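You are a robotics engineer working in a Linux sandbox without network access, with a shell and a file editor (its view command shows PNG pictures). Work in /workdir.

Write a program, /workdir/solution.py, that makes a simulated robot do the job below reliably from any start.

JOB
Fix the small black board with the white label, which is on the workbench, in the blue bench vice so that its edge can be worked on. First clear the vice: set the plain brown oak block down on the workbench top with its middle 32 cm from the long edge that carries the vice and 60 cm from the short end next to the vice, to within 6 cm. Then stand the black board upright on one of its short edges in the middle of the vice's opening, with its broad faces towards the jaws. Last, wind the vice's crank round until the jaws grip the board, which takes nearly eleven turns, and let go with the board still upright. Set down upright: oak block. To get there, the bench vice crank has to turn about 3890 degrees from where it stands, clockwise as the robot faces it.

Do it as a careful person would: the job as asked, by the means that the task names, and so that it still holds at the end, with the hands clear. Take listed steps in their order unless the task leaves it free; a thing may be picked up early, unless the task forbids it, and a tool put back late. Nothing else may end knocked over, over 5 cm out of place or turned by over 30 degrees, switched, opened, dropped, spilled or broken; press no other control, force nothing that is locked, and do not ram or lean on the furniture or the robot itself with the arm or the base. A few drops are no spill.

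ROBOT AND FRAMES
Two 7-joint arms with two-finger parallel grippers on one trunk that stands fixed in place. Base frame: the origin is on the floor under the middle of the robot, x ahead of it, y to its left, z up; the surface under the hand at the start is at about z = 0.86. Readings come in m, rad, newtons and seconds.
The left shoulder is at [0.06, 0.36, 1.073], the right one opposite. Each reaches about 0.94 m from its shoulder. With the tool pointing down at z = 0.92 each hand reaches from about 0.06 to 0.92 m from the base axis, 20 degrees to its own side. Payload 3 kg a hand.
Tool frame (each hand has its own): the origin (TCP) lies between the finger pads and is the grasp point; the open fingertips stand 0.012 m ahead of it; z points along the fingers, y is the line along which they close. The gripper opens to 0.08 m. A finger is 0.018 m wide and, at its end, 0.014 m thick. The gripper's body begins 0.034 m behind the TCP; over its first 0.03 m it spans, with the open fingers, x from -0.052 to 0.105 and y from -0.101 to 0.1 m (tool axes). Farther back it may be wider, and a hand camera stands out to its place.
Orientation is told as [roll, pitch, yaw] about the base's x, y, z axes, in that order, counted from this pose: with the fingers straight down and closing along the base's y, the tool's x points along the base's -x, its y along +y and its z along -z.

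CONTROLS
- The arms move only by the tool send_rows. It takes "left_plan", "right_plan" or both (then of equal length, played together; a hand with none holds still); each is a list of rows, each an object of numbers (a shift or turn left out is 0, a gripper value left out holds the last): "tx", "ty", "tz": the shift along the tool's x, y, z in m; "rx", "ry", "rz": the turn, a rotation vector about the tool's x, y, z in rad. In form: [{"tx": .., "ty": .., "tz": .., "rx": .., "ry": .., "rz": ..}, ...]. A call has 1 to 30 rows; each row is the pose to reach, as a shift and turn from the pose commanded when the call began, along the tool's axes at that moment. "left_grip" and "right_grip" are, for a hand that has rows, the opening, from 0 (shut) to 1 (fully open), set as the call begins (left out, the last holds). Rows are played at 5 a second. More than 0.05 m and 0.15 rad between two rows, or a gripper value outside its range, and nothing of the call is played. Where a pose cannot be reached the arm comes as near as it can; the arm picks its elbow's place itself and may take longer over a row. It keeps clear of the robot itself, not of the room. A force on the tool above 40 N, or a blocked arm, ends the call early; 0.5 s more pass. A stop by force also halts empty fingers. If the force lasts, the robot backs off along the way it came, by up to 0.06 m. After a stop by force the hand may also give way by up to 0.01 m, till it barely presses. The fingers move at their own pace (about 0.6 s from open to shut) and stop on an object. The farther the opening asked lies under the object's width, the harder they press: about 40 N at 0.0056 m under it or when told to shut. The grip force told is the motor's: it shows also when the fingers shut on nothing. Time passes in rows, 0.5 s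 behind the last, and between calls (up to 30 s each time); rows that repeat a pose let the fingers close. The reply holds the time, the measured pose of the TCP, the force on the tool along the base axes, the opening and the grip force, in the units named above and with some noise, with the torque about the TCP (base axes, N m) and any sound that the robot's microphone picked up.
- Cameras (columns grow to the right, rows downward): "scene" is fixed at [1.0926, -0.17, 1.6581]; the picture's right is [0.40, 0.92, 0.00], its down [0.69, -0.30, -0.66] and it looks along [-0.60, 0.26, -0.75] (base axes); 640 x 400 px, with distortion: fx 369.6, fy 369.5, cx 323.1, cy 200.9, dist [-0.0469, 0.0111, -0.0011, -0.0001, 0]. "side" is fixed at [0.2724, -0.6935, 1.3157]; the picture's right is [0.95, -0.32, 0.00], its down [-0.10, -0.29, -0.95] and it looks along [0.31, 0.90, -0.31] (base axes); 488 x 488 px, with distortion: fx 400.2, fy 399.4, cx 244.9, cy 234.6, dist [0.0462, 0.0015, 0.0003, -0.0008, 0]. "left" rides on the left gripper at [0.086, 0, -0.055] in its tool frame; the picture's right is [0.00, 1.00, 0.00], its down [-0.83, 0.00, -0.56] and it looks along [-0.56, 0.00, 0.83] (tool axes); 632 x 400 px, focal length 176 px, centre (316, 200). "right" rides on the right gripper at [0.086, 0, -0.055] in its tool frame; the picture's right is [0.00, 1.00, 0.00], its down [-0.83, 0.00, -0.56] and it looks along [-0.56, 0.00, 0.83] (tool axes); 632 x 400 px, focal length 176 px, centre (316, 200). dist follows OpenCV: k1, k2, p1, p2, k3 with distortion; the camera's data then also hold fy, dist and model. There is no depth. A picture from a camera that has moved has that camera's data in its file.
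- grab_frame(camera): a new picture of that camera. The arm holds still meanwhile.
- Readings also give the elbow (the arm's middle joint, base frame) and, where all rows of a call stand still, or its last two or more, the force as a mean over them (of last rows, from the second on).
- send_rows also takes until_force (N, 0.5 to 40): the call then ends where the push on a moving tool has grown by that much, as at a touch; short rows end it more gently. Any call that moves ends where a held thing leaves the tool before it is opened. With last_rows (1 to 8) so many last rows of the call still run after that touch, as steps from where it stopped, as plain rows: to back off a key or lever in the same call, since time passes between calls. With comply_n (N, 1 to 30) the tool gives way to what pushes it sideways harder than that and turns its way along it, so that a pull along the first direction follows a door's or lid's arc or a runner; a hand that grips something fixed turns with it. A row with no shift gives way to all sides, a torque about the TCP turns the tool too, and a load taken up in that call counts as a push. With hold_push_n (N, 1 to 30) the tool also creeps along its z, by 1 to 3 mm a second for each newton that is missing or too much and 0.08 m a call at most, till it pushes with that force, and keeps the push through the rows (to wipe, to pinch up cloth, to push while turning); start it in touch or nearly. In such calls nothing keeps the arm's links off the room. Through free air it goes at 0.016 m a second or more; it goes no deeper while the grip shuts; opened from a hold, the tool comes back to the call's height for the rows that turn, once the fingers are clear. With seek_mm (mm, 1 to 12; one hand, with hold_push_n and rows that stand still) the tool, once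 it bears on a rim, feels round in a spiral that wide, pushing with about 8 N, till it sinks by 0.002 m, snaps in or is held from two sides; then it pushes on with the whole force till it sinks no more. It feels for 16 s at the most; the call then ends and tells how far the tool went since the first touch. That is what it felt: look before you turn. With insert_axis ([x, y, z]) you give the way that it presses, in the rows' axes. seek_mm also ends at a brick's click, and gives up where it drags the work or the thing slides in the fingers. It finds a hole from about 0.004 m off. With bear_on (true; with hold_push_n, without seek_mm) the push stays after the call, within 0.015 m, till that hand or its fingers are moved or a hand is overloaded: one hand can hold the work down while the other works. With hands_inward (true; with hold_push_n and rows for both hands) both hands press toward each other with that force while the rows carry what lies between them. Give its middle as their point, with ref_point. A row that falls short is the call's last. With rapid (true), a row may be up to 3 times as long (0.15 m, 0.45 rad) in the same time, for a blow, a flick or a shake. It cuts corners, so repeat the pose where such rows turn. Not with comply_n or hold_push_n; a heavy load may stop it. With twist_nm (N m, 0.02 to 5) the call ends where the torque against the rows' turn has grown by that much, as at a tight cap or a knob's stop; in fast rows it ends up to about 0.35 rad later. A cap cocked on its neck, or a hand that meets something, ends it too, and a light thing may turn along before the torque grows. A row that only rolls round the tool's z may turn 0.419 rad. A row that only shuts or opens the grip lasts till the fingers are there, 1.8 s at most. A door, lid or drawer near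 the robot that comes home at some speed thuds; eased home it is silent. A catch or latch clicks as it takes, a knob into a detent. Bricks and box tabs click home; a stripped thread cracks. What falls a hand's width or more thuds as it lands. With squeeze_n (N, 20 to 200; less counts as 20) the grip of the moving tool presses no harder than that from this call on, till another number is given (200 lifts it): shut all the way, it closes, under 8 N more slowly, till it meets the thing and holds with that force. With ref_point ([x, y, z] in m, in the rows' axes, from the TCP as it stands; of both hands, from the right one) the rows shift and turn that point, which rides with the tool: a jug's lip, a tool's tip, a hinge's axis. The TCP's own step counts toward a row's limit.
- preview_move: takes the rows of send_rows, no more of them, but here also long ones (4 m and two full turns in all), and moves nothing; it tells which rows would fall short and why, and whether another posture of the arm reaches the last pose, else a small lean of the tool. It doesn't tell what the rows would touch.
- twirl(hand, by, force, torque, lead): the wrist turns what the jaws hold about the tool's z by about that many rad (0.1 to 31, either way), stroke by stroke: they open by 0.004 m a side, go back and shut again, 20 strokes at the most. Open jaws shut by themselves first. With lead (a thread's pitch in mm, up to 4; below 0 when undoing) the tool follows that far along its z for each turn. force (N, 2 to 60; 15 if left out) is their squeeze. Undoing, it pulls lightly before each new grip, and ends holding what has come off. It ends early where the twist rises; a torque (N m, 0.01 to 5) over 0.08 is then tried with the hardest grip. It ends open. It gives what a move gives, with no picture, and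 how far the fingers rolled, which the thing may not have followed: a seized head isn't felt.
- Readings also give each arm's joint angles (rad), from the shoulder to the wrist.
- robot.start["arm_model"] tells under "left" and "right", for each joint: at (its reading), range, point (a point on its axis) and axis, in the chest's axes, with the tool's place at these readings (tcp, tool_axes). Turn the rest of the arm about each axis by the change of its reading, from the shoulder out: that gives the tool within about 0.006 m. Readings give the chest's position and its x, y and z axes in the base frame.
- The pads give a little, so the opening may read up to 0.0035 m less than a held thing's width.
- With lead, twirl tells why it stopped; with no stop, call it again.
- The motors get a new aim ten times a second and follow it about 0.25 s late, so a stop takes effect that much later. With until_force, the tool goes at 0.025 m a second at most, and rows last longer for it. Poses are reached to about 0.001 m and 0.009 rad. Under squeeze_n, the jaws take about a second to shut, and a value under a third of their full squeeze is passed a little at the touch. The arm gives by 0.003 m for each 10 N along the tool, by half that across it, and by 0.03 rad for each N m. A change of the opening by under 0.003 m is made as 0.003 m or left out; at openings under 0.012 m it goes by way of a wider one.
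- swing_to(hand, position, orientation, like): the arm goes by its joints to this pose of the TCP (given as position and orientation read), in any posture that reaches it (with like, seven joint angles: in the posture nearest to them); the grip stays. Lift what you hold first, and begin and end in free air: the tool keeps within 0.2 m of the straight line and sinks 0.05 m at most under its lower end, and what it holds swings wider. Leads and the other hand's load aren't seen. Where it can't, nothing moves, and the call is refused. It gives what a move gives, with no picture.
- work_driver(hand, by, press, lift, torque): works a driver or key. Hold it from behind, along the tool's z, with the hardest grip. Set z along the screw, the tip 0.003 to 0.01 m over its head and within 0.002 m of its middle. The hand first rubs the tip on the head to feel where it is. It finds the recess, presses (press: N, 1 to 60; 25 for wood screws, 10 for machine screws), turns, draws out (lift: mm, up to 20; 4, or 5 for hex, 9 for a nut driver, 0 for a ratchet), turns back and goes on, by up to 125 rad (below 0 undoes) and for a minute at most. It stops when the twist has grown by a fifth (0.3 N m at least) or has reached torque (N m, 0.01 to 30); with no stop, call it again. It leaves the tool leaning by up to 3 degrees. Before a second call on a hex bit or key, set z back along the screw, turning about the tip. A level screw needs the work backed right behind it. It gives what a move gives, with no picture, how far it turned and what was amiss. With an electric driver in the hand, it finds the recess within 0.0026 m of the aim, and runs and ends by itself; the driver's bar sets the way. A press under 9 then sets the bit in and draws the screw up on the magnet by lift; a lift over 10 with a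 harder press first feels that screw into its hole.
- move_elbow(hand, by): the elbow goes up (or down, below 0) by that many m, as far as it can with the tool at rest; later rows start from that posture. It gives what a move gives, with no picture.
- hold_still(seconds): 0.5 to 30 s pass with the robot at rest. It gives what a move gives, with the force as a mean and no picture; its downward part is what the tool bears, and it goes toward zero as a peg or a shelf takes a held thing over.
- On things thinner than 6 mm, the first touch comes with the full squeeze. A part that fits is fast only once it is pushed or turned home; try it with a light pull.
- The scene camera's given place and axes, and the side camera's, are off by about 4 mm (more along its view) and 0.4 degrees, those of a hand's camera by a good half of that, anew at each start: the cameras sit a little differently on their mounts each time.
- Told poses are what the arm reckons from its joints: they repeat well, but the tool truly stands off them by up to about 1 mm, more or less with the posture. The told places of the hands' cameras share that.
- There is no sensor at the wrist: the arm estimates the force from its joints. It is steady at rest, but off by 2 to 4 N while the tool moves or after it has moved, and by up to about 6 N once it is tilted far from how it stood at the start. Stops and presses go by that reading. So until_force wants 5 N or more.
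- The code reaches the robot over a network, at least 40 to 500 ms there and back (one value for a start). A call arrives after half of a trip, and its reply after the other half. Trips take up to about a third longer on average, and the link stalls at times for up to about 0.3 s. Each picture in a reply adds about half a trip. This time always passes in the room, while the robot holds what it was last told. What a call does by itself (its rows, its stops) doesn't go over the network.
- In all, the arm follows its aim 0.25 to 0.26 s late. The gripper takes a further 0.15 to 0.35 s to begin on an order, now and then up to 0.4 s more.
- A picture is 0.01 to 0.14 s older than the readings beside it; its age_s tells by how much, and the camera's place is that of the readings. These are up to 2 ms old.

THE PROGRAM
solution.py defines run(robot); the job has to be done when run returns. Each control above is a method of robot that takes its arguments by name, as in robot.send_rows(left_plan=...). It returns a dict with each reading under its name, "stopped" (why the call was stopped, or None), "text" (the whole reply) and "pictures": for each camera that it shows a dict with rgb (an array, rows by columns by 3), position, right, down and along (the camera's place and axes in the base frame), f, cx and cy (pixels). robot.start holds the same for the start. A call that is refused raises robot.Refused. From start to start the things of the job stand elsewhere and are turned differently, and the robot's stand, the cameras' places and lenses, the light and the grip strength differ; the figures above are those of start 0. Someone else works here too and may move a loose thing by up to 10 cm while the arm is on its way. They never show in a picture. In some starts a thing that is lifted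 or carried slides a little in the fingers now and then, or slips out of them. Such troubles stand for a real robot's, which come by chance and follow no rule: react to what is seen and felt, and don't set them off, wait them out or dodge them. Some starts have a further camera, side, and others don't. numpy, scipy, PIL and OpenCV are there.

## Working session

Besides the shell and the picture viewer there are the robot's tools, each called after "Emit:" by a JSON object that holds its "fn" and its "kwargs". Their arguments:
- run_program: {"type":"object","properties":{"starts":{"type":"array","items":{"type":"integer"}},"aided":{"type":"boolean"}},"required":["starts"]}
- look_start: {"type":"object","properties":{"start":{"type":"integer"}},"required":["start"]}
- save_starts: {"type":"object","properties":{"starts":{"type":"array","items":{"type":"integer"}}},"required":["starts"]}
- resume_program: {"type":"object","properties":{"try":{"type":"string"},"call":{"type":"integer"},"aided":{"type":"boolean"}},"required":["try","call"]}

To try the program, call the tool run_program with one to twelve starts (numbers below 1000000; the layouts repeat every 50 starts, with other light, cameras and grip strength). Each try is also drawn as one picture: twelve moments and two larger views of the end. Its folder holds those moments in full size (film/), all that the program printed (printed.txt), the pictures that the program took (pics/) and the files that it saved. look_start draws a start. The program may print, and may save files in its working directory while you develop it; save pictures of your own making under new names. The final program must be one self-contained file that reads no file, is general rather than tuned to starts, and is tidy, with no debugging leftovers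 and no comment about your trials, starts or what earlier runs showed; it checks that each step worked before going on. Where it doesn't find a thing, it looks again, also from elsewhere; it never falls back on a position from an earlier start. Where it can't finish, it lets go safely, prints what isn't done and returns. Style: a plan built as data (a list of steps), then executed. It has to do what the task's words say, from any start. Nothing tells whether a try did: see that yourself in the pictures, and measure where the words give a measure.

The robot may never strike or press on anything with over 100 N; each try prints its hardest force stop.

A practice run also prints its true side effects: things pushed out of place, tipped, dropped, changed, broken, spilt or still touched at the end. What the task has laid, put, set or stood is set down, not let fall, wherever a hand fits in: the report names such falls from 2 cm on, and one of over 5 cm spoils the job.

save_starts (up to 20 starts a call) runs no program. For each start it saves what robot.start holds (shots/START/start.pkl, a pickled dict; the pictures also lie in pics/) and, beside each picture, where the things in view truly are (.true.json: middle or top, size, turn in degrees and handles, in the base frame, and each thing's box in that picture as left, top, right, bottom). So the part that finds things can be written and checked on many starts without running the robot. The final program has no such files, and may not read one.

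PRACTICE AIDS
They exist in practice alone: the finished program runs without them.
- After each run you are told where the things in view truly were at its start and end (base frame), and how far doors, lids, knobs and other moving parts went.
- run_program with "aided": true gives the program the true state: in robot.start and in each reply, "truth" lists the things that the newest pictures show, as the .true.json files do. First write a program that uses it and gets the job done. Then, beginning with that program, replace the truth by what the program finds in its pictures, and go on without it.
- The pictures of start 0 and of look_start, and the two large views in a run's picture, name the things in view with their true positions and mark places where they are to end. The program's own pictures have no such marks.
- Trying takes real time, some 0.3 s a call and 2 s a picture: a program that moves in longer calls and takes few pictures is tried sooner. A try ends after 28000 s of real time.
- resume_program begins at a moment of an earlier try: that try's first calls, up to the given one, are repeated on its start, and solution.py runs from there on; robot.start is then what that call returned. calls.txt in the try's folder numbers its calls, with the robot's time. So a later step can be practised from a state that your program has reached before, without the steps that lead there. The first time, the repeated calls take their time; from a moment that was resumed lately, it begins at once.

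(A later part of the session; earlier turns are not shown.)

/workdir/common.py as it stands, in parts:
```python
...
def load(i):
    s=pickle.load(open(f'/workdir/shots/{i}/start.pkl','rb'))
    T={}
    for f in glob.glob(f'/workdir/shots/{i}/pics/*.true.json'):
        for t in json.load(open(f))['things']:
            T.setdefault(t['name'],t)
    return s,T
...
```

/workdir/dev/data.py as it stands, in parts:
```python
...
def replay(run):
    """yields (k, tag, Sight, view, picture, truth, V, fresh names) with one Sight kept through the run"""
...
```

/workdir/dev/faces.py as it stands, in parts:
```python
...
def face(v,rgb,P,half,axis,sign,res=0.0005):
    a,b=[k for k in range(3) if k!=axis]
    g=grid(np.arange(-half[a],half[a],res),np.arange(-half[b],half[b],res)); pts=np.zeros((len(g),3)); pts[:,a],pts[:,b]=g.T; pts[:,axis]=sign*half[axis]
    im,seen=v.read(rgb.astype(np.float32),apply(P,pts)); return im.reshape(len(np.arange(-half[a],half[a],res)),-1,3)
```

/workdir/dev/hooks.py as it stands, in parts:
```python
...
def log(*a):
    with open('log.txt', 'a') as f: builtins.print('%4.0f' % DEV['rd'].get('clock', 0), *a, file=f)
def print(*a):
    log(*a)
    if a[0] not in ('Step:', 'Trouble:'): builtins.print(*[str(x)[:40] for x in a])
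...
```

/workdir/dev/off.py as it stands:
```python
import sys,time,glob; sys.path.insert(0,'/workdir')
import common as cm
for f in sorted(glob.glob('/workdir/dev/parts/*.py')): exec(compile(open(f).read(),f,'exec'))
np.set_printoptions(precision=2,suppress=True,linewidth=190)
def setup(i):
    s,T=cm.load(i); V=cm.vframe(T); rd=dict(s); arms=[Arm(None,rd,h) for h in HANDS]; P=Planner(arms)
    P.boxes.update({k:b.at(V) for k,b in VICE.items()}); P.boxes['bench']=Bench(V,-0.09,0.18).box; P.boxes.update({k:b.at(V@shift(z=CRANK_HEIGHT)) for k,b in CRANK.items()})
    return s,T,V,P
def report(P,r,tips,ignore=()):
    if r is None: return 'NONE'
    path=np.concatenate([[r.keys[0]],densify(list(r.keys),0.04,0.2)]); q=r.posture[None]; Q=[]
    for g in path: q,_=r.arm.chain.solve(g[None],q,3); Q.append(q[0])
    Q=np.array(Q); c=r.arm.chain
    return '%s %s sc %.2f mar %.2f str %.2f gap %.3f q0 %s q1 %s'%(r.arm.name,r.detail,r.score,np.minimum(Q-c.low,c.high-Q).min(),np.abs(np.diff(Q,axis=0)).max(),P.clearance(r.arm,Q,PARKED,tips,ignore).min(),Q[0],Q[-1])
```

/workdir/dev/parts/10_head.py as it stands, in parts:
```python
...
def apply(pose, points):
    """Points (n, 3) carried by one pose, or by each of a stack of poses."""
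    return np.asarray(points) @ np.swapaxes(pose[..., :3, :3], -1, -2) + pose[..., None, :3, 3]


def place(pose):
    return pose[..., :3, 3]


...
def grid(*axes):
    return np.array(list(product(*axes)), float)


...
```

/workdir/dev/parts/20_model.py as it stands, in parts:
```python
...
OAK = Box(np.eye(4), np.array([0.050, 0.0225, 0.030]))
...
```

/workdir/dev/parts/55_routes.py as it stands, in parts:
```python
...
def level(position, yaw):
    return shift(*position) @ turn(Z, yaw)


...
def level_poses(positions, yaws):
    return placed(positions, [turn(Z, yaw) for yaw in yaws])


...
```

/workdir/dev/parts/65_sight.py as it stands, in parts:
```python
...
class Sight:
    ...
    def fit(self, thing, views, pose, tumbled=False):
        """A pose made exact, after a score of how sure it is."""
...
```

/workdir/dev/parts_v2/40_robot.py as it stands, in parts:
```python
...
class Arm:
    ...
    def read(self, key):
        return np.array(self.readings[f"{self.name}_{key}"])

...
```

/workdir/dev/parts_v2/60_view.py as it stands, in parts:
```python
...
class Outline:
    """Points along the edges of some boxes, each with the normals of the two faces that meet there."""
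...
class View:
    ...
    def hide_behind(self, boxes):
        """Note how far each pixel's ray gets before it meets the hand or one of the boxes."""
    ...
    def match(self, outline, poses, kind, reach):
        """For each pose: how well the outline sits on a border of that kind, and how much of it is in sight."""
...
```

```bash
cd /workdir && cat dev/hooks.py dev/drops.py dev/data.py dev/sheet.py dev/ed.py lg.sh; ls runs; ls dev
```

```text
# ---- development hooks
import builtins, inspect, pickle, time
np.set_printoptions(precision=3, suppress=True, linewidth=200)
NAMES = {"oak block": "oak block for the vice", "black board": "finish sample"}
DEV = dict(all={}, k=0, rd={'clock': 0}, skip_crank=SKIP_CRANK, fresh={})
def log(*a):
    with open('log.txt', 'a') as f: builtins.print('%4.0f' % DEV['rd'].get('clock', 0), *a, file=f)
def print(*a):
    log(*a)
    if a[0] not in ('Step:', 'Trouble:'): builtins.print(*[str(x)[:40] for x in a])
def _save(rd, pics, tag):
    DEV['k'] += 1
    d = {k: v for k, v in rd.items() if k not in ('pictures', 'text')}; d['pictures'] = pics; d['all'] = dict(DEV['all'])
    pickle.dump(d, open(f"g_{DEV['k']:02d}_{tag}.pkl", 'wb'))
_call = Arm.call
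def call(self, control, **k):
    r = _call(self, control, **k); DEV['fresh'] = {t['name']: t for t in r.get('truth') or []}; DEV['all'].update(DEV['fresh'])
    if control == 'grab_frame':
        _save(self.readings, r['pictures'], k['camera'] + '_' + inspect.stack()[2].function)
    notes = [l[:90] for l in r['text'].split('\n') if any(w in l for w in ('reach', 'leant', 'sound', 'heard'))]
    if (r.get('stopped') and 'tool changed' not in r['stopped']) or notes: log('   stop', self.name, (r.get('stopped') or '')[:60], _loc(place(self.pose)), self.opening, notes)
    return r
Arm.call = call
_init = Job.__init__
def init(self, robot):
    _init(self, robot); DEV['rd'] = rd = self.arms[0].readings; DEV['job'] = self
    DEV['all'].update({t['name']: t for t in rd.get('truth') or []}); _save(rd, rd['pictures'], 'start')
Job.__init__ = init
def _vice():
    v = DEV['all'].get('vice throat'); return v and level([*v['top'][:2], 0.86], round(v['yaw']) * DEG)
def _loc(p):
    V = _vice(); V = DEV['job'].vice if V is None else V
    return (1000 * apply(inverse(V), [p])[0]).round(1)
def _tell(what, thing, score, P):
    t = DEV['all'].get(NAMES[thing])
    msg = 'NONE' if P is None else '%s up %s fit %.2f' % (_loc(place(P)), P[2, :3].round(2), score)
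    if t: msg += ' | truth %s tilt %s%s' % (_loc(t['centre']), t['tilt'], '' if NAMES[thing] in DEV['fresh'] else ' (old)')
    if t and P is not None:
        e = 1000 * np.linalg.norm(place(P) - t['centre']); msg += ' err %.1f %s' % (e, 'BIG' if e > 6 else '')
        if t['tilt'] < 5: msg += ' dyaw %.1f' % ((np.degrees(yaw_of(P)) - t['yaw'] + 90) % 180 - 90)
    log('   %s g%d' % (what, DEV['k']), thing[:3], msg)
_find = Sight.find
def find(self, thing, views, *a):
    r = _find(self, thing, views, *a); _tell('find%d' % len(views), thing, *r); return r
Sight.find = find
_check = Sight.check
def check(self, thing, view):
    P = _check(self, thing, view); _tell('check' if P is not None else 'CHECKFAIL', thing, *self.fit(thing, [view], self.poses[thing])); return P
Sight.check = check
_held = Sight.held
def held(self, arm, hold):
    h = _held(self, arm, hold); t = DEV['all'].get('finish sample'); d = hold @ inverse(h); P = arm.pose @ inverse(h)
    log('   held g%d' % DEV['k'], 'same' if h is hold else ('CHANGE', (1000 * place(d)).round(1), np.degrees(rotation_vector(d)).round(1)),
        t and ('err', (_loc(place(P)) - _loc(t['centre'])).round(1), t['tilt'], round(np.degrees(np.arccos(abs(P[2, 2]))))), arm.opening, arm.read('grip_force'))
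    return h
Sight.held = held
_cp = Sight.crank_phase
def crank_phase(*a):
    p = _cp(*a); log('   phase %.0f' % (p / DEG), DEV['all'].get('bench vice crank', {}).get('now')); return p
Sight.crank_phase = staticmethod(crank_phase)
_sd = Job.set_down
def set_down(self, arm, thing, carry, hold):
    try: _sd(self, arm, thing, carry, hold)
    finally: log('   set down %.1f mm above' % (1000 * (arm.pose[2, 3] - (carry.goal @ hold)[2, 3])))
Job.set_down = set_down
_nv = Job.note_vice
def note_vice(self, vice):
    _nv(self, vice); V = _vice()
    log('   vice', place(vice), V is not None and ((1000 * place(inverse(V) @ vice)).round(1), round(np.degrees(yaw_of(inverse(V) @ vice)), 2)), 'phase %.0f wound %.0f' % (self.phase / DEG, self.wound / DEG), DEV['all'].get('bench vice crank', {}).get('now'))
Job.note_vice = note_vice
_mb = Sight.measure_bench
def measure_bench(self, view, vice):
    b = _mb(self, view, vice); log('   bench', _loc(place(b.corner))); return b
Sight.measure_bench = measure_bench
_enter = Job.enter
def enter(self, route, *a):
    if route: log('   route', '/'.join(f.function for f in inspect.stack()[1:3]), route.arm.name, 'score %.2f' % route.score, (_loc(place(route.detail.goal)).round(0), round(route.detail.spin / DEG)) if isinstance(route.detail, Carry) else [np.round(d, 2).tolist() if np.ndim(d) < 2 else [_loc(place(x)).round(0).tolist() for x in d] for d in route.detail])
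    if self.bench is not None: cv2.imwrite('clutter.png', (255 * np.clip(self.bench.room / 0.1, 0, 1)).astype(np.uint8))
    return _enter(self, route, *a)
Job.enter = enter
_play = Arm.play
def play(self, poses, *a, **k):
    r = _play(self, poses, *a, **k); j = DEV['job']
    if inspect.stack()[1].function == 'stroke' and len(poses) > 1 and not a and (j.wound < 400 * DEG or j.wound > 3700 * DEG):
        log('   stroke %.0f' % (j.wound / DEG), DEV['all'].get('bench vice crank', {}).get('now'), self.read('force'), (1000 * (place(self.pose) - place(poses[-1]))).round(1), self.opening)
    return r
Arm.play = play
if SKIP_CRANK: del PLAN[3:]


# ---- development: injected drops
MOST_ATTEMPTS = 40
DEV['left'] = {"oak block": N_OAK, "black board": N_BOARD}
_carry = Job.carry
def carry(self, thing, route):
    DEV.setdefault('rng', np.random.default_rng(SEED + int(1e4 * abs(self.vice[0, 3] + self.vice[1, 3]))))
    final = np.linalg.norm((place(route.detail.goal) - (self.oak_goal if thing == "oak block" else place(self.vice)))[:2]) < 0.03
    DEV['drop'] = thing if final and DEV['left'][thing] > 0 else None
    return _carry(self, thing, route)
Job.carry = carry
_move = Arm.move
def move(self, *keys, **k):
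    thing, j = DEV.get('drop'), DEV['job']
    if not thing or len(keys) < 5: return _move(self, *keys, **k)
    rng = DEV['rng']; DEV['drop'] = None; DEV['left'][thing] -= 1
    path = densify([self.aim, *keys], 0.01, 0.1); d = np.linalg.norm((place(path) - place(j.vice))[:, :2], axis=1)
    if thing == "black board" or d[0] < 0.05:
        n = np.abs(d - rng.uniform(0.0 if thing == "black board" else 0.04, 0.15)).argmin(); _move(self, *path[:n + 1:3], path[n], **k)
    else:
        a = rng.uniform(0, 6.28); P = up(self.aim, 0.04); R = turn([np.cos(a), np.sin(a), 0], rng.uniform(0.5, 0.8))
        self.play(densify([self.aim, P, shift(*place(P)) @ R @ shift(*-place(P)) @ P], 0.02, ROW_TURN))
    self.aim = self.pose; log('DROP', thing, _loc(place(self.pose)))
    self.grip(FULL_OPENING); self.grip(0.0)
    raise Trouble("injected drop")
Arm.move = move
import sys; sys.path.insert(0,'/workdir/dev')
from off import *
import pickle
S0=cm.load(0)[0]
def armof(r,h): return Arm(None,{**S0,**r},h)
def hand_pics(starts=range(40),runs=('008',)):
    """(tag, cam name, readings, picture, truth dict)"""
    for i in starts:
        s,T=cm.load(i)
        for h in HANDS: yield f's{i}{h[0]}',h,s,s['pictures'][h],T
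    for run in runs:
        for f in sorted(glob.glob(f'/workdir/runs/{run}*/g_*.pkl')):
            r=pickle.load(open(f,'rb'))
            if len(r['pictures'])==1 and (h:=list(r['pictures'])[0]) in HANDS:
                yield f.split('/')[-2].replace('_start','_')+'/'+f.split('/')[-1][2:-4],h,r,r['pictures'][h],r['all']
def bench_tint(v,V):
    t,seen=v.read(v.tints,apply(V,grid(np.arange(-0.07,0.5,0.02),np.arange(-0.8,0.16,0.02),[0])))
    return np.median(t[seen],0)
def draw(im,v,boxes,col=(0,0,255),k=1,o=(0,0)):
    for b in boxes:
        c=b.corners()
        for i in range(8):
            for j in (1,2,4):
                if not i&j:
                    P=apply(inverse(v.camera),np.linspace(c[i],c[i|j],6))
                    if (P[:,2]>0.01).all(): cv2.polylines(im,[((v.pixels(P)-o)*k*16-8).astype(np.int32)],False,col,1,cv2.LINE_AA,4)
    return im
def sight_for(r):
    rd={**S0,**r}; return Sight([Arm(None,rd,h) for h in HANDS],dict.fromkeys(THINGS))
def know(S,V):
    S.bench_points=apply(V,grid(np.arange(-0.07,0.5,0.02),np.arange(-0.8,0.16,0.02),[0])); S.fixed=[b.at(V) for b in VICE.values()]
def err(V,P):
    E=inverse(V)@P; return np.array([*1000*place(E),np.degrees(yaw_of(E))])
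NAMES = {"oak block": "oak block for the vice", "black board": "finish sample"}
def know(S,V):
    S.vice_boxes=[b.at(V) for b in VICE.values()]; B=Bench(V,-0.09,0.18); S.bench_points=B.cells.reshape(-1,3); return B
def load_view(run,k,closed=None):
    f=glob.glob(f'/workdir/runs/{run}/g_{k:02d}_*.pkl')[0]; r=pickle.load(open(f,'rb')); T=r['all']; V=cm.vframe(T); S=sight_for(r); know(S,V)
    c=(T.get('bench vice crank',{}).get('now') or 0)/360*0.006 if closed is None else closed
    S.vice_boxes=[b.at(V@shift(c) if n in MOVING_PARTS else V) for n,b in VICE.items()]
    h,p=list(r['pictures'].items())[0]; return S,S.admit(h,p),p,T,V
def crop(v,im,point,w=110,h=80,k=3):
    c=v.pixels(apply(inverse(v.camera),[point]))[0]; o=np.clip((c-(w/2,h/2)).astype(int),0,(im.shape[1]-w,im.shape[0]-h))
    return cv2.resize(np.ascontiguousarray(im[o[1]:o[1]+h,o[0]:o[0]+w]),None,fx=k,fy=k,interpolation=cv2.INTER_CUBIC),o
def gam(p): return np.clip((cm.bgr(p)/255.)**0.7*255,0,255).astype(np.uint8)
def heat(m): return cv2.cvtColor((np.clip(m,0,1)*255).astype(np.uint8),cv2.COLOR_GRAY2BGR)
def truth_pose(t,V):
    if t['tilt']<3: return cm.bframe(t)
    if abs(t['tilt']-90)<3 and abs(t['centre'][2]-0.98)<0.003: return level(t['centre'],np.radians(t['yaw']+90))@LIES[1]
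def replay(run):
    """yields (k, tag, Sight, view, picture, truth, V, fresh names) with one Sight kept through the run"""
    S=None
    for f in sorted(glob.glob(f'/workdir/runs/{run}/g_*.pkl')):
        r=pickle.load(open(f,'rb')); T=r['all']; k=int(f.split('/')[-1][2:4])
        if S is None:
            S=sight_for(r); V=cm.vframe(T)
            for it in r['pictures'].items(): S.admit(*it)
            know(S,V); continue
        S.arms['left'].readings.update(r); c=(T.get('bench vice crank',{}).get('now') or 0)/360*0.006
        S.vice_boxes=[b.at(V@shift(c) if n in MOVING_PARTS else V) for n,b in VICE.items()]
        for t in THINGS: S.poses[t]=truth_pose(T[NAMES[t]],V)
        h,p=list(r['pictures'].items())[0]
        yield k,f.split('/')[-1][5:-4],S,S.admit(h,p),p,T,V,[t['name'] for t in r.get('truth') or []]
import sys; sys.path.insert(0,'/workdir/dev')
from data import *
# sheet.py thing run:k:x,y,z ...
thing={'b':'black board','o':'oak block'}[sys.argv[1]]; row=[]
want=[a.split(':') for a in sys.argv[2:]]
for run in dict.fromkeys(w[0] for w in want):
    ks={int(k):w[2] for w in want if w[0]==run for k in w[1].split(',')}
    for k,tag,S,v,p,T,V,fresh in replay(run):
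        if k in ks:
            pt=apply(V,[np.array(eval(ks[k]))/1000])[0]
            im,o=crop(v,gam(p),pt,120,120,2); h,_=crop(v,heat(v.likeness[thing]),pt,120,120,2); cv2.putText(im,str(k),(3,15),0,.5,(0,0,255),1); row.append(np.vstack([im,h]))
        if k>=max(ks): break
while len(row)%6: row.append(row[0]*0)
cv2.imwrite('/workdir/v/a.png',np.vstack([np.hstack(row[i:i+6]) for i in range(0,len(row),6)]))
def sub(path, old, new, count=1):
    s=open(path).read(); assert old in s, (path, old[:60]); open(path,'w').write(s.replace(old,new,count))
def between(path, a, b, new):
    s=open(path).read(); i=s.index(a); j=s.index(b,i) if b else len(s); open(path,'w').write(s[:i]+new+s[j:])
H,M,N,R,P,K,V,S,J=['/workdir/dev/parts/'+n for n in ('10_head.py','20_model.py','30_kin.py','40_robot.py','50_plan.py','55_routes.py','60_view.py','65_sight.py','70_job.py')]
HK='/workdir/dev/hooks.py'
#!/bin/bash
sed 's/np.float64//g; s/array//g; s/  */ /g; s/\[ /[/g; s/ \]/]/g; s/\.\([] ,]\)/\1/g; s/\(\.[0-9]\)\([] ,]\)/\2/g; s/ up / u/; s/ fit / f/; s/| truth /T/; s/route //; s/score //' runs/$1/log.txt | grep -v 'Step:\| vice \| bench \| stroke \|   stop\|view/\|injected' | cut -c1-${W:-120} | sed -n "${2:-1},${3:-200}p"
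003_start2
004_start2
005_start2
006_start2
007_start2
008_start0
008_start14
008_start30
008_start7
008_start8
008_start9
009_start0
009_start1
009_start2
009_start3
010_start13
010_start23
010_start4
010_start5
011_start10
011_start11
011_start12
011_start15
011_start16
011_start17
011_start23
011_start6
012_start18
012_start19
012_start20
012_start21
data.py
drops.py
e1.py
e2.py
e3.py
e4.py
e5.py
ed.py
faces.py
hooks.py
lib0.py
off.py
parts
parts_v1
parts_v2
sheet.py
t_cfit.py
t_check.py
t_col.py
t_crank.py
t_find.py
t_held.py
t_ik.py
t_map.py
t_pad.py
t_ph.py
t_pick.py
t_pick2.py
t_pick3.py
t_plan.py
t_slide.py
t_std.py
t_survey.py
t_tint.py
t_vfine.py
t_vfit.py
t_vice.py
truth_sight.py
```

```bash
cd /workdir && sed -i "s/for f in sorted(glob.glob(f'\/workdir\/runs\/{run}\/g_\*.pkl')):/for f in sorted(glob.glob(f'\/workdir\/runs\/{run}\/g_*.pkl'),key=lambda f:int(f.split('\/')[-1].split('_')[1])):/; s/k=int(f.split('\/')\[-1\]\[2:4\])/k=int(f.split('\/')[-1].split('_')[1])/; s/f.split('\/')\[-1\]\[5:-4\]/f.split('\/')[-1].split('_',2)[2][:-4]/" dev/data.py && tail -14 dev/data.py | head -8; for r in runs/00[89]* runs/01[012]*; do echo "$r: $(grep -c '' $r/log.txt 2>/dev/null) $(grep 'left the tool' $r/log.txt | grep stop | cut -c1-110 | tr '\n' '|')"; done
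```

```text
def replay(run):
    """yields (k, tag, Sight, view, picture, truth, V, fresh names) with one Sight kept through the run"""
    S=None
    for f in sorted(glob.glob(f'/workdir/runs/{run}/g_*.pkl'),key=lambda f:int(f.split('/')[-1].split('_')[1])):
        r=pickle.load(open(f,'rb')); T=r['all']; k=int(f.split('/')[-1].split('_')[1])
        if S is None:
            S=sight_for(r); V=cm.vframe(T)
            for it in r['pictures'].items(): S.admit(*it)
runs/008_start0:  
runs/008_start14:  
runs/008_start30:  
runs/008_start7:  
runs/008_start8:  
runs/008_start9:  
runs/009_start0: 28 
runs/009_start1: 28 
runs/009_start2: 28 
runs/009_start3: 65   48    stop right stopped in row 15 (right hand): the held thing left the tool [ 0.729 -0.04   0.934] 0.0 []|  48 Trouble: the right arm ended 183 mm short (stopped in row 15 (right hand): the held thing left the tool; |
runs/010_start13: 69 
runs/010_start23: 102 
runs/010_start4: 52 
runs/010_start5: 57 
runs/011_start10: 40  102    stop right stopped in row 13 (right hand): the held thing left the tool [ 0.639 -0.005  0.968] 0.0 []| 102 Trouble: the right arm ended 260 mm short (stopped in row 13 (right hand): the held thing left the tool; |
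runs/011_start11: 39 
runs/011_start12: 78 
runs/011_start15: 21 
runs/011_start16: 25 
runs/011_start17: 25 
runs/011_start23: 45   38    stop right stopped in row 1 (right hand): the held thing left the tool; [ 0.786 -0.05   1.06 ] 0.0 []|  38 Trouble: the right arm ended 495 mm short (stopped in row 1 (right hand): the held thing left the tool; t| 114    stop right stopped in row 5 (right hand): the held thing left the tool; [ 0.641 -0.254  0.959] 0.0074 | 114 Trouble: the right arm ended 278 mm short (stopped in row 5 (right hand): the held thing left the tool; t| 136    stop right stopped in row 7 (right hand): the held thing left the tool; [ 0.678 -0.205  0.975] 0.0278 | 136 Trouble: the right arm ended 216 mm short (stopped in row 7 (right hand): the held thing left the tool; t|
runs/011_start6: 122   53    stop right stopped in row 12 (right hand): the held thing left the tool [0.637 0.082 1.   ] 0.0 ['hear|  53 Trouble: the right arm ended 302 mm short (stopped in row 12 (right hand): the held thing left the tool; | 156    stop right stopped in row 11 (right hand): the held thing left the tool [0.65  0.119 1.061] 0.0198 []| 156 Trouble: the right arm ended 167 mm short (stopped in row 11 (right hand): the held thing left the tool; |
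runs/012_start18: 120 
runs/012_start19: 1498 
runs/012_start20: 725 
runs/012_start21: 217 grep: runs/008_start0/log.txt: No such file or directory
grep: runs/008_start14/log.txt: No such file or directory
grep: runs/008_start30/log.txt: No such file or directory
grep: runs/008_start7/log.txt: No such file or directory
grep: runs/008_start8/log.txt: No such file or directory
grep: runs/008_start9/log.txt: No such file or directory
```

```bash
cd /workdir && ls runs/011_start6 | head -50; cat runs/011_start6/calls.txt | cut -c1-140 | head -40
```

```text
calls.txt
clutter.png
film
film.png
g_01_start.pkl
g_02_left_view.pkl
g_03_left_view.pkl
g_04_right_confirm.pkl
g_05_right_view.pkl
g_06_right_confirm.pkl
g_07_right_carry.pkl
g_08_left_confirm.pkl
g_09_left_slide_board.pkl
g_10_right_confirm.pkl
g_11_left_view.pkl
g_12_left_view.pkl
g_13_left_view.pkl
g_14_left_view.pkl
g_15_left_view.pkl
g_16_left_view.pkl
g_17_right_view.pkl
g_18_left_view.pkl
g_19_left_view.pkl
g_20_left_view.pkl
g_21_left_view.pkl
g_22_left_view.pkl
g_23_left_view.pkl
g_24_left_view.pkl
g_25_left_view.pkl
g_26_right_view.pkl
g_27_left_view.pkl
g_28_left_view.pkl
g_29_left_view.pkl
g_30_left_view.pkl
g_31_left_view.pkl
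g_32_left_view.pkl
g_33_left_view.pkl
g_34_left_view.pkl
g_35_right_view.pkl
g_36_right_view.pkl
g_37_left_view.pkl
g_38_left_view.pkl
g_39_left_view.pkl
g_40_left_view.pkl
g_41_left_view.pkl
g_42_left_view.pkl
g_43_left_view.pkl
g_44_right_view.pkl
g_45_left_view.pkl
g_46_left_view.pkl
1 4.7 s swing_to
2 7.8 s swing_to
3 9.8 s swing_to
4 10.0 s grab_frame
5 12.8 s swing_to
6 13.0 s grab_frame
7 28.1 s swing_to
8 31.1 s swing_to
9 32.8 s swing_to
10 34.5 s swing_to
11 36.2 s swing_to
12 38.2 s swing_to
13 38.4 s grab_frame
14 40.4 s send_rows
15 41.3 s send_rows
16 44.3 s send_rows
17 45.8 s send_rows
18 47.9 s send_rows
19 49.2 s send_rows
20 50.1 s send_rows
21 53.2 s send_rows
22 54.9 s send_rows
23 57.0 s send_rows
24 59.1 s send_rows
25 60.9 s swing_to
26 61.1 s grab_frame
27 75.1 s swing_to
28 75.3 s grab_frame
29 76.6 s send_rows
30 79.7 s send_rows
31 81.3 s send_rows
32 83.4 s send_rows
33 84.9 s send_rows
34 87.4 s send_rows
35 88.8 s send_rows
36 92.5 s send_rows
37 94.6 s send_rows
38 96.9 s send_rows
39 97.2 s grab_frame
40 106.8 s swing_to
```

```bash
cd /workdir && cat dev/faces.py; cat dev/off.py; cat common.py; W=150 ./lg.sh 012_start18 1 60
```

```text
import sys; sys.path.insert(0,'/workdir/dev')
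from data import *
def face(v,rgb,P,half,axis,sign,res=0.0005):
    a,b=[k for k in range(3) if k!=axis]
    g=grid(np.arange(-half[a],half[a],res),np.arange(-half[b],half[b],res)); pts=np.zeros((len(g),3)); pts[:,a],pts[:,b]=g.T; pts[:,axis]=sign*half[axis]
    im,seen=v.read(rgb.astype(np.float32),apply(P,pts)); return im.reshape(len(np.arange(-half[a],half[a],res)),-1,3)
import sys,time,glob; sys.path.insert(0,'/workdir')
import common as cm
for f in sorted(glob.glob('/workdir/dev/parts/*.py')): exec(compile(open(f).read(),f,'exec'))
np.set_printoptions(precision=2,suppress=True,linewidth=190)
def setup(i):
    s,T=cm.load(i); V=cm.vframe(T); rd=dict(s); arms=[Arm(None,rd,h) for h in HANDS]; P=Planner(arms)
    P.boxes.update({k:b.at(V) for k,b in VICE.items()}); P.boxes['bench']=Bench(V,-0.09,0.18).box; P.boxes.update({k:b.at(V@shift(z=CRANK_HEIGHT)) for k,b in CRANK.items()})
    return s,T,V,P
def report(P,r,tips,ignore=()):
    if r is None: return 'NONE'
    path=np.concatenate([[r.keys[0]],densify(list(r.keys),0.04,0.2)]); q=r.posture[None]; Q=[]
    for g in path: q,_=r.arm.chain.solve(g[None],q,3); Q.append(q[0])
    Q=np.array(Q); c=r.arm.chain
    return '%s %s sc %.2f mar %.2f str %.2f gap %.3f q0 %s q1 %s'%(r.arm.name,r.detail,r.score,np.minimum(Q-c.low,c.high-Q).min(),np.abs(np.diff(Q,axis=0)).max(),P.clearance(r.arm,Q,PARKED,tips,ignore).min(),Q[0],Q[-1])
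import pickle, json, glob, numpy as np, cv2
def load(i):
    s=pickle.load(open(f'/workdir/shots/{i}/start.pkl','rb'))
    T={}
    for f in glob.glob(f'/workdir/shots/{i}/pics/*.true.json'):
        for t in json.load(open(f))['things']:
            T.setdefault(t['name'],t)
    return s,T
from scipy.spatial.transform import Rotation as Rot
def proj(p,P):
    P=np.atleast_2d(np.asarray(P,float))-np.asarray(p['position'])
    z=P@np.asarray(p['along']); x=P@np.asarray(p['right'])/z; y=P@np.asarray(p['down'])/z
    if 'dist' in p:
        k1,k2,p1,p2,k3=p['dist']; r=x*x+y*y; g=1+k1*r+k2*r*r+k3*r**3
        x,y=x*g+2*p1*x*y+p2*(r+2*x*x), y*g+p1*(r+2*y*y)+2*p2*x*y
    return np.stack([p['f']*x+p['cx'],p.get('fy',p['f'])*y+p['cy']],1)
def ortho(p,o,ex,ey,xr,yr,res):
    xs=np.arange(xr[0],xr[1],res); ys=np.arange(yr[0],yr[1],res)
    X,Y=np.meshgrid(xs,ys)
    P=np.asarray(o)+X[...,None]*np.asarray(ex)+Y[...,None]*np.asarray(ey)
    uv=proj(p,P.reshape(-1,3)).reshape(X.shape+(2,)).astype(np.float32)-0.5
    return cv2.remap(np.ascontiguousarray(p['rgb'][:,:,::-1]),uv[...,0],uv[...,1],cv2.INTER_CUBIC)
def grid(im,xr,yr,res,step=0.02):
    im=im.copy(); o=im.copy()
    for x in np.arange(np.ceil(xr[0]/step)*step,xr[1],step):
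        u=int(round((x-xr[0])/res)); cv2.line(o,(u,0),(u,im.shape[0]),(0,255,255),1); cv2.putText(im,'%d'%round(x*1000),(u+1,12),0,0.35,(0,255,0),1)
    for y in np.arange(np.ceil(yr[0]/step)*step,yr[1],step):
        v=int(round((y-yr[0])/res)); cv2.line(o,(0,v),(im.shape[1],v),(0,255,255),1); cv2.putText(im,'%d'%round(y*1000),(1,v-2),0,0.35,(0,255,0),1)
    return cv2.addWeighted(im,0.75,o,0.25,0)
def sheet(ims,cols,path,scale=1):
    h=max(i.shape[0] for i in ims); w=max(i.shape[1] for i in ims)
    ims=[cv2.copyMakeBorder(i,0,h-i.shape[0],0,w-i.shape[1],0) for i in ims]
    while len(ims)%cols: ims.append(ims[0]*0)
    im=np.vstack([np.hstack(ims[r*cols:r*cols+cols]) for r in range(len(ims)//cols)])
    cv2.imwrite(path,cv2.resize(im,None,fx=scale,fy=scale,interpolation=cv2.INTER_CUBIC if scale>1 else cv2.INTER_AREA))
def gpics(run):
    out=[]
    for f in sorted(glob.glob(f'/workdir/runs/{run}*/g_*.pkl')):
        r=pickle.load(open(f,'rb')); out.append((f,r,list(r['pictures'].values())[0]))
    return out
def bgr(p): return np.ascontiguousarray(p['rgb'][:,:,::-1])
def vframe(T):
    v=T['vice throat']; a=np.radians(round(v['yaw'])); M=np.eye(4); M[:3,:3]=Rot.from_euler('z',a).as_matrix(); M[:3,3]=np.array(v['top'])*[1,1,0]+[0,0,0.86]; return M
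def bframe(t):
    M=np.eye(4); M[:3,:3]=Rot.from_euler('z',np.radians(t['yaw'])).as_matrix(); M[:3,3]=t['centre']; return M
def ap(M,P): return np.asarray(P,float)@M[:3,:3].T+M[:3,3]
 8 phase -4 0.0
 8 check g2 oak [5 -0 150] u[0 0 1] f0.63 T[0 0 150] tilt 0 err 5 dyaw 0.0
 11 find1 g3 bla [205 -294 8] u[0 0 1] f0.83 T[205 -294 8] tilt 0 err 0 dyaw -0.3
 11 carry/carry right 0.18 (([230, -422, 30]), 0)
 38 check g4 oak [2 0 150] u[0 0 1] f0.65 T[0 0 150] tilt 0 err 2 dyaw -0.3
 51 DROP oak block [14 -68 196]
 72 find1 g5 oak [-12 -205 30] u[0 0 1] f0.80 T[-13 -206 30] tilt 180 err 0 
 72 carry/carry right 0.19 (([230, -422, 30]), -27)
 98 check g6 oak [-12 -205 30] u[0 0 1] f0.81 T[-13 -206 30] tilt 180 err 0 
 110 DROP oak block [-12 -205 125]
 131 find1 g7 oak [74 -272 22] u[-0 1 0] f0.77 T[74 -272 22] tilt 90 err 0 
 135 find2 g8 oak [73 -270 22] u[-0 1 0] f0.73 T[74 -272 22] tilt 90 err 1 
 135 carry/carry right -0.14 (([20, -202, 50]), 70)
 157 CHECKFAIL g9 oak [62 -263 22] u[-0 1 -0] f0.00 T[2 -251 22] tilt 90 err 61 BIG
 157 Trouble: the oak block does not show where it was
 161 find1 g10 oak [2 -250 22] u[-0 1 0] f0.78 T[2 -251 22] tilt 90 err 0 
 164 find2 g11 oak [2 -250 22] u[-0 1 0] f0.76 T[2 -251 22] tilt 90 err 0 
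 164 carry/carry left 0.07 (([20, -402, 50]), 8)
 180 check g12 oak [0 -251 22] u[-0 1 -0] f0.72 T[2 -251 22] tilt 90 err 1 
 201 set down -0 mm above
 205 check g13 oak [20 -403 50] u[1 0 0] f0.73 T[22 -402 50] tilt 90 err 2 
 205 carry/carry right -0.44 (([230, -422, 30]), -179)
 228 check g14 oak [22 -402 50] u[1 -0 0] f0.75 T[22 -402 50] tilt 90 err 1 
 250 set down -1 mm above
 255 check g15 oak [230 -422 30] u[0 0 1] f0.76 T[230 -422 30] tilt 0 err 0 dyaw 0.6
 255 slide/stand_board right 0.17 [[[202, -273, 8], [200, -252, 8]], 4.89, 0.26, 0]
 269 check g16 bla [204 -292 8] u[0 0 1] f0.66 T[205 -294 8] tilt 0 err 1 dyaw -0.1
 284 CHECKFAIL g17 bla [195 -266 7] u[0 -0 1] f0.16 T[204 -271 8] tilt 0 err 9 BIG dyaw 17.6
 286 CHECKFAIL g18 bla [195 -265 7] u[0 -0 1] f0.25 T[204 -271 8] tilt 0 err 10 BIG dyaw 17.0
 296 CHECKFAIL g19 bla [199 -270 7] u[0 -0 1] f0.35 T[204 -271 8] tilt 0 err 4 dyaw 17.0
 306 find1 g20 bla [205 -271 8] u[0 0 1] f0.85 T[204 -271 8] tilt 0 err 1 dyaw -0.7
 306 slide/stand_board right 0.14 [[[225, -262, 8], [245, -252, 8]], 5.24, 0.44, 0]
 318 check g21 bla [201 -272 8] u[0 0 1] f0.55 T[204 -271 8] tilt 0 err 2 dyaw -1.7
 331 CHECKFAIL g22 bla [236 -259 7] u[0 -0 1] f0.51 T[238 -258 8] tilt 0 err 1 dyaw -1.3
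 334 CHECKFAIL g23 bla [237 -258 7] u[0 -0 1] f0.83 T[238 -258 8] tilt 0 err 0 dyaw -0.1
 342 CHECKFAIL g24 bla [235 -259 7] u[0 -0 1] f0.63 T[238 -258 8] tilt 0 err 2 dyaw 0.2
 346 find1 g25 bla [237 -257 8] u[0 0 1] f0.64 T[238 -258 8] tilt 0 err 0 dyaw 0.6
 346 carry/carry right -0.42 (([2, -0, 120]), 116)
 359 check g26 bla [240 -257 8] u[0 0 1] f0.88 T[238 -258 8] tilt 0 err 2 dyaw -0.2
 378 DROP black board [30 -92 225]
 379 stop right [30 -91 225] 0.0795 ['heard: thud']
 398 find1 g27 bla [83 -189 8] u[0 0 1] f0.66 T[84 -190 8] tilt 180 err 1 
 398 slide/stand_board left 0.25 [[[51, -196, 8], [20, -202, 8]], 4.19, 0, 0]
 408 check g28 bla [82 -189 8] u[0 0 1] f0.54 T[84 -190 8] tilt 180 err 2 
 421 check g29 bla [20 -202 7] u[-0 0 1] f0.69 T[21 -203 8] tilt 180 err 1 
 421 carry/carry right -0.10 (([2, -0, 120]), 25)
 435 check g30 bla [22 -202 7] u[-0 0 1] f0.72 T[21 -203 8] tilt 180 err 1 
 450 DROP black board [36 -135 195]
 451 stop right [36 -135 195] 0.0795 ['heard: thud']
 471 find1 g31 bla [75 -151 8] u[0 0 1] f0.70 T[12 -129 168] tilt 144 (old) err 173 BIG
 471 carry/carry right -0.15 (([2, -0, 120]), 68)
 486 check g32 bla [77 -152 8] u[0 0 1] f0.87 T[12 -129 168] tilt 144 (old) err 174 BIG
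 502 DROP black board [6 -22 227]
 524 find1 g33 bla [99 -194 8] u[0 0 1] f0.75 T[100 -194 8] tilt 180 err 0 
 524 slide/stand_board left 0.24 [[[60, -273, 8], [20, -352, 8]], 0, 0, 0]
 536 check g34 bla [98 -194 8] u[0 0 1] f0.50 T[100 -194 8] tilt 180 err 1 
 550 check g35 bla [21 -349 7] u[0 0 1] f0.71 T[23 -351 8] tilt 180 err 1 
 550 carry/carry right -0.08 (([2, -0, 120]), -1)
 566 check g36 bla [23 -350 7] u[0 0 1] f0.55 T[23 -351 8] tilt 180 err 1 
 581 DROP black board [19 -142 197]
```

```bash
cd /workdir && cat > dev/t_oak.py <<'E'
import sys; sys.path.insert(0,'/workdir/dev')
from faces import *
rows=[]
for run,ks in [('012_start18',[2,4,5,6,15]),('011_start6',[2,4,5,6,7]),('012_start20',[2,4,15,16,17]),('012_start21',[2,4,5,6,7]),('012_start19',[2,4,5,6,7]),('011_start10',[2,4,5,6,7]),('011_start11',[2,4,5,6,7])]:
    row=[]
    for k,tag,S,v,p,T,V,fresh in replay(run):
        if k in ks:
            t=T['oak block for the vice']; im=np.zeros((90,200),np.uint8); lab='%d -'%k
            if t['tilt']<3 or t['tilt']>177:
                best=None
                for y in np.radians(np.arange(0,180,15)):
                    P=level(t['centre'],y); f=v.match(Outline([OAK],0.005),P[None],'oak block',0.004)[0][0]
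                    if best is None or f>best[0]: best=f,P
                sc,P=S.fit('oak block',[v],best[1])
                F=face(v,np.log(p['rgb'].astype(np.float32).mean(2)+6)[...,None],P,OAK.half,2,1)[...,0].T
                im=np.clip(128+700*(F-np.median(F)),0,255).astype(np.uint8); lab='%d t%d d%.0f'%(k,t['tilt'],100*np.linalg.norm(place(P)-place(v.camera)))
            im=cv2.copyMakeBorder(cv2.resize(im,(200,90)),14,2,2,2,0); cv2.putText(im,run[-7:]+' '+lab,(1,11),0,.38,255,1); row.append(im)
        if k>=max(ks): break
    while len(row)<5: row.append(row[0]*0)
    rows.append(np.hstack(row))
cv2.imwrite('/workdir/v/a.png',np.vstack(rows))
E
python dev/t_oak.py
```

```text
(no output)
```

View /workdir/v/a.png

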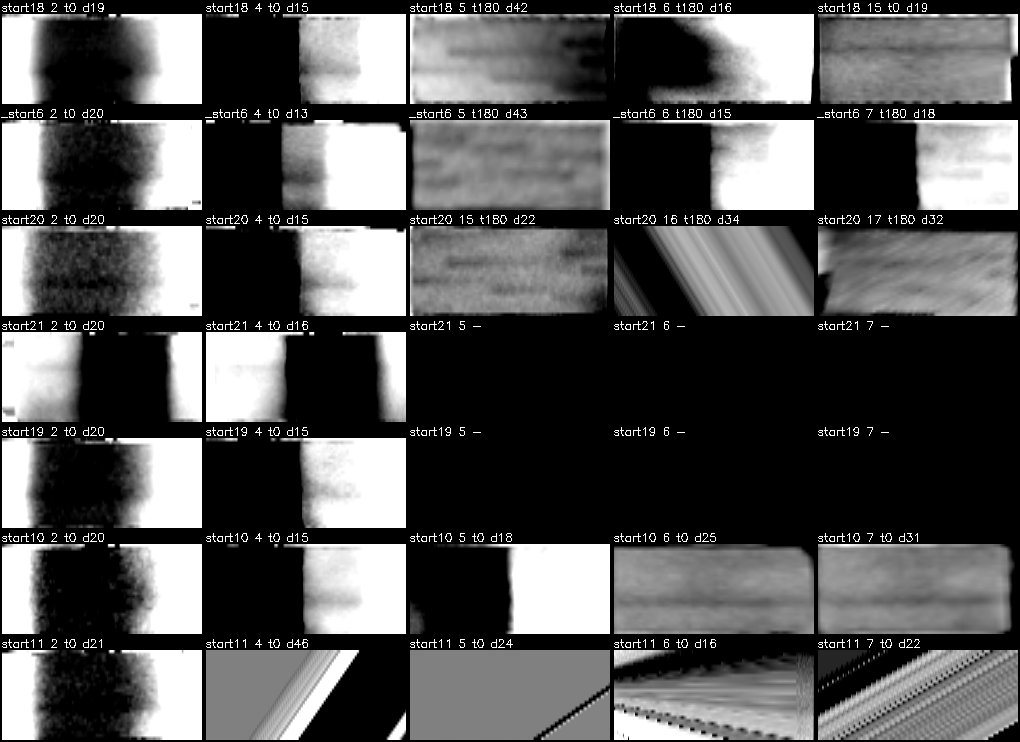

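```bash
cd /workdir && cat > dev/t_oak2.py <<'E'
import sys; sys.path.insert(0,'/workdir/dev')
from data import *
import os
out=[]
for run in sorted(os.listdir('/workdir/runs')):
    if run<'009': continue
    n=0
    for k,tag,S,v,p,T,V,fresh in replay(run):
        if k>45: break
        t=T['oak block for the vice']
        if 'oak block for the vice' in fresh and (t['tilt']<3 or t['tilt']>177):
            d=np.linalg.norm(t['centre']-place(v.camera))
            if d>0.45: continue
            P=level_poses([t['centre']],np.radians(np.arange(0,180,10)))
            v.hide_behind(S.vice_boxes); S.poses['oak block']=None
            f=v.match(Outline([OAK],0.005),P,'oak block',0.004)[0]
            sc,P=S.fit('oak block',[v],P[f.argmax()])
            if sc<0.4: continue
            xs,ys=np.arange(-0.044,0.0441,0.002),np.arange(-0.02,0.0201,0.001)
            F,seen=v.read(np.log(v.rgb.mean(2)+6),apply(P,grid(xs,ys,[0.03])).reshape(len(xs),-1,3))
            el=np.degrees(np.arcsin((v.camera[2,3]-t['centre'][2]-0.03)/np.linalg.norm(t['centre']+0.03*Z-place(v.camera))))
            out.append((run,k,tag,t['tilt']>90,d,el,F,seen))
pickle.dump(out,open('/tmp/oak.pkl','wb')); print(len(out))
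E
time python dev/t_oak2.py
```

```text
166
real	0m59.851s
user	1m57.182s
sys	0m0.954s
```

```bash
cd /workdir && cat > /tmp/o3.py <<'E'
import pickle,numpy as np
from scipy import ndimage
np.set_printoptions(precision=3,suppress=True,linewidth=200)
D=pickle.load(open('/tmp/oak.pkl','rb'))
def streak(F,seen,w=4,pc=35):
    dark=(np.roll(F,w,1)+np.roll(F,-w,1))/2-F
    dark=ndimage.uniform_filter(dark[:,w+3:-w-3],(5,2))
    ok=seen.all(1)
    if ok.mean()<0.7: return np.nan,0
    pr=np.percentile(dark[ok],pc,axis=0); return pr.max(),pr.argmax()-(len(pr)-1)/2
R=[]
for run,k,tag,down,d,el,F,seen in D:
    s,y=streak(F,seen); R.append((down,s,y,d,el,run,k,tag))
for r in sorted([r for r in R if r[0]],key=lambda r:-np.nan_to_num(r[1])): print('DOWN %.3f y%d d%.2f el%.0f'%r[1:5],*r[5:])
U=sorted([r for r in R if not r[0] and np.isfinite(r[1])],key=lambda r:r[1]); print(len(U), np.percentile([r[1] for r in U],[0,10,50,90,100]))
for r in U[:22]: print('UP %.3f y%d d%.2f el%.0f'%r[1:5],*r[5:])
E
python /tmp/o3.py
```

```text
DOWN 0.022 y5 d0.23 el58 011_start6 26 right_view
DOWN 0.019 y-5 d0.16 el52 012_start18 6 right_confirm
DOWN 0.016 y5 d0.24 el58 011_start6 44 right_view
DOWN 0.011 y4 d0.23 el58 011_start6 17 right_view
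DOWN 0.009 y5 d0.36 el30 011_start6 27 left_view
DOWN 0.009 y6 d0.15 el40 011_start6 6 right_confirm
DOWN 0.009 y5 d0.18 el46 011_start6 7 right_carry
DOWN 0.008 y-7 d0.37 el43 011_start6 34 left_view
DOWN 0.008 y-7 d0.36 el30 011_start6 18 left_view
DOWN 0.008 y-6 d0.27 el47 011_start6 36 right_view
DOWN 0.007 y6 d0.43 el56 011_start6 5 right_view
DOWN 0.007 y6 d0.37 el42 011_start6 16 left_view
DOWN 0.007 y7 d0.37 el42 011_start6 25 left_view
DOWN 0.006 y6 d0.36 el30 011_start6 45 left_view
DOWN 0.006 y13 d0.40 el29 011_start6 35 right_view
DOWN 0.006 y6 d0.37 el43 011_start6 43 left_view
DOWN 0.004 y-3 d0.42 el69 012_start18 5 left_view
DOWN nan y0 d0.40 el33 011_start6 12 left_view
DOWN nan y0 d0.43 el23 011_start6 15 left_view
DOWN nan y0 d0.43 el23 011_start6 24 left_view
DOWN nan y0 d0.43 el23 011_start6 42 left_view
115 [0.004 0.021 0.029 0.034 0.039]
UP 0.004 y-5 d0.38 el19 012_start18 24 left_view
UP 0.005 y-5 d0.40 el19 012_start18 19 left_view
UP 0.010 y-6 d0.30 el14 009_start0 6 left_confirm
UP 0.016 y6 d0.33 el16 009_start2 7 left_slide_board
UP 0.016 y5 d0.45 el38 010_start5 18 left_view
UP 0.017 y5 d0.38 el30 012_start21 42 right_view
UP 0.018 y6 d0.36 el55 012_start21 44 right_view
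UP 0.019 y6 d0.42 el45 011_start10 11 right_view
UP 0.019 y6 d0.44 el45 012_start21 29 right_view
UP 0.020 y6 d0.21 el13 009_start3 12 right_confirm
UP 0.020 y-5 d0.20 el65 010_start13 2 right_view
UP 0.021 y-4 d0.18 el34 010_start23 18 right_view
UP 0.021 y-4 d0.18 el35 010_start23 29 right_view
UP 0.021 y7 d0.38 el40 009_start3 9 right_view
UP 0.021 y6 d0.43 el43 012_start21 34 right_view
UP 0.021 y-5 d0.30 el80 010_start13 15 right_view
UP 0.022 y-4 d0.18 el35 010_start23 7 right_view
UP 0.022 y6 d0.44 el42 012_start21 18 right_view
UP 0.022 y6 d0.19 el27 012_start21 16 right_carry
UP 0.022 y-5 d0.20 el66 011_start15 2 right_view
UP 0.023 y6 d0.20 el65 011_start10 2 left_view
UP 0.023 y6 d0.40 el48 012_start21 41 right_view
```

```bash
cd /workdir && cat >> /tmp/o3.py <<'E'
import cv2
print('----')
for w in (3,4,5):
  for sm in (5,9):
    for pc in (5,15,25):
        def st(F,seen):
            dark=(np.roll(F,w,1)+np.roll(F,-w,1))/2-F
            dark=ndimage.uniform_filter(dark[:,w+3:-w-3],(sm,2)); ok=seen.all(1)
            return np.percentile(dark[ok],pc,axis=0).max() if ok.mean()>0.9 else np.nan
        a=np.array([(down,st(F,seen)) for run,k,tag,down,d,el,F,seen in D if el>35 and d<0.36]); a=a[np.isfinite(a[:,1])]
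        print(w,sm,pc,'down',np.sort(a[a[:,0]==1,1])[::-1][:4],'up',np.sort(a[a[:,0]==0,1])[:4],np.median(a[a[:,0]==0,1]).round(3))
ims=[]
for run,k,tag,down,d,el,F,seen in sorted(D,key=lambda r:-int(r[3])):
    if el>35 and d<0.3 and len(ims)<24:
        dark=(np.roll(F,4,1)+np.roll(F,-4,1))/2-F
        im=cv2.resize(np.clip(128-2000*dark.T,0,255).astype(np.uint8)*seen.T,(180,82)); im=cv2.copyMakeBorder(im,14,2,2,2,0); cv2.putText(im,'%s %d %s d%.0f'%(run[-7:],k,'DOWN' if down else 'up',d*100),(1,11),0,.38,255,1); ims.append(im)
cv2.imwrite('/workdir/v/a.png',np.vstack([np.hstack(ims[i:i+6]) for i in range(0,24,6)]))
E
python /tmp/o3.py | sed -n '/----/,$p'
```

```text
----
3 5 5 down [-0.003 -0.004 -0.006 -0.006] up [0.002 0.003 0.004 0.005] 0.016
3 5 15 down [ 0.001 -0.002 -0.003 -0.005] up [0.007 0.007 0.009 0.009] 0.018
3 5 25 down [ 0.004  0.002  0.    -0.   ] up [0.01  0.011 0.012 0.013] 0.02
3 9 5 down [-0.002 -0.003 -0.004 -0.005] up [0.005 0.007 0.008 0.009] 0.018
3 9 15 down [ 0.003 -0.001 -0.002 -0.004] up [0.01  0.012 0.012 0.013] 0.02
3 9 25 down [ 0.004  0.001  0.001 -0.   ] up [0.013 0.013 0.013 0.014] 0.021
4 5 5 down [-0.005 -0.011 -0.013 -0.014] up [0.008 0.009 0.009 0.012] 0.024
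4 5 15 down [ 0.008  0.    -0.006 -0.008] up [0.014 0.015 0.016 0.017] 0.026
4 5 25 down [ 0.009  0.002  0.002 -0.001] up [0.017 0.017 0.019 0.019] 0.028
4 9 5 down [-0.002 -0.004 -0.009 -0.011] up [0.011 0.011 0.016 0.016] 0.026
4 9 15 down [ 0.008  0.    -0.004 -0.004] up [0.017 0.017 0.019 0.019] 0.028
4 9 25 down [ 0.011  0.003  0.003 -0.001] up [0.018 0.019 0.02  0.021] 0.03
5 5 5 down [-0.006 -0.007 -0.014 -0.014] up [0.009 0.013 0.018 0.018] 0.028
5 5 15 down [ 0.016 -0.003 -0.009 -0.009] up [0.019 0.02  0.021 0.024] 0.032
5 5 25 down [0.018 0.007 0.004 0.004] up [0.021 0.021 0.025 0.026] 0.035
5 9 5 down [-0.003 -0.004 -0.012 -0.013] up [0.015 0.016 0.02  0.022] 0.03
5 9 15 down [ 0.017  0.005 -0.005 -0.006] up [0.02  0.022 0.025 0.025] 0.033
5 9 25 down [0.019 0.006 0.005 0.003] up [0.022 0.024 0.025 0.027] 0.036
```

View /workdir/v/a.png

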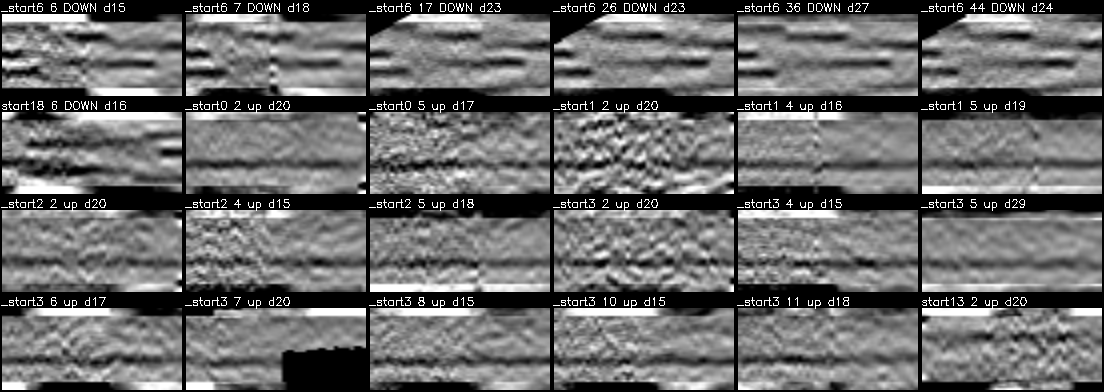

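```bash
cd /workdir && python dev/sheet.py b 012_start20:19,20,21,31,32,33:7,-14,120 012_start21:38,39,40,53,83,84:0,0,125 && python -c "
import cv2;print(cv2.imread('/workdir/v/a.png').shape)"
```

```text
(960, 1440, 3)
```

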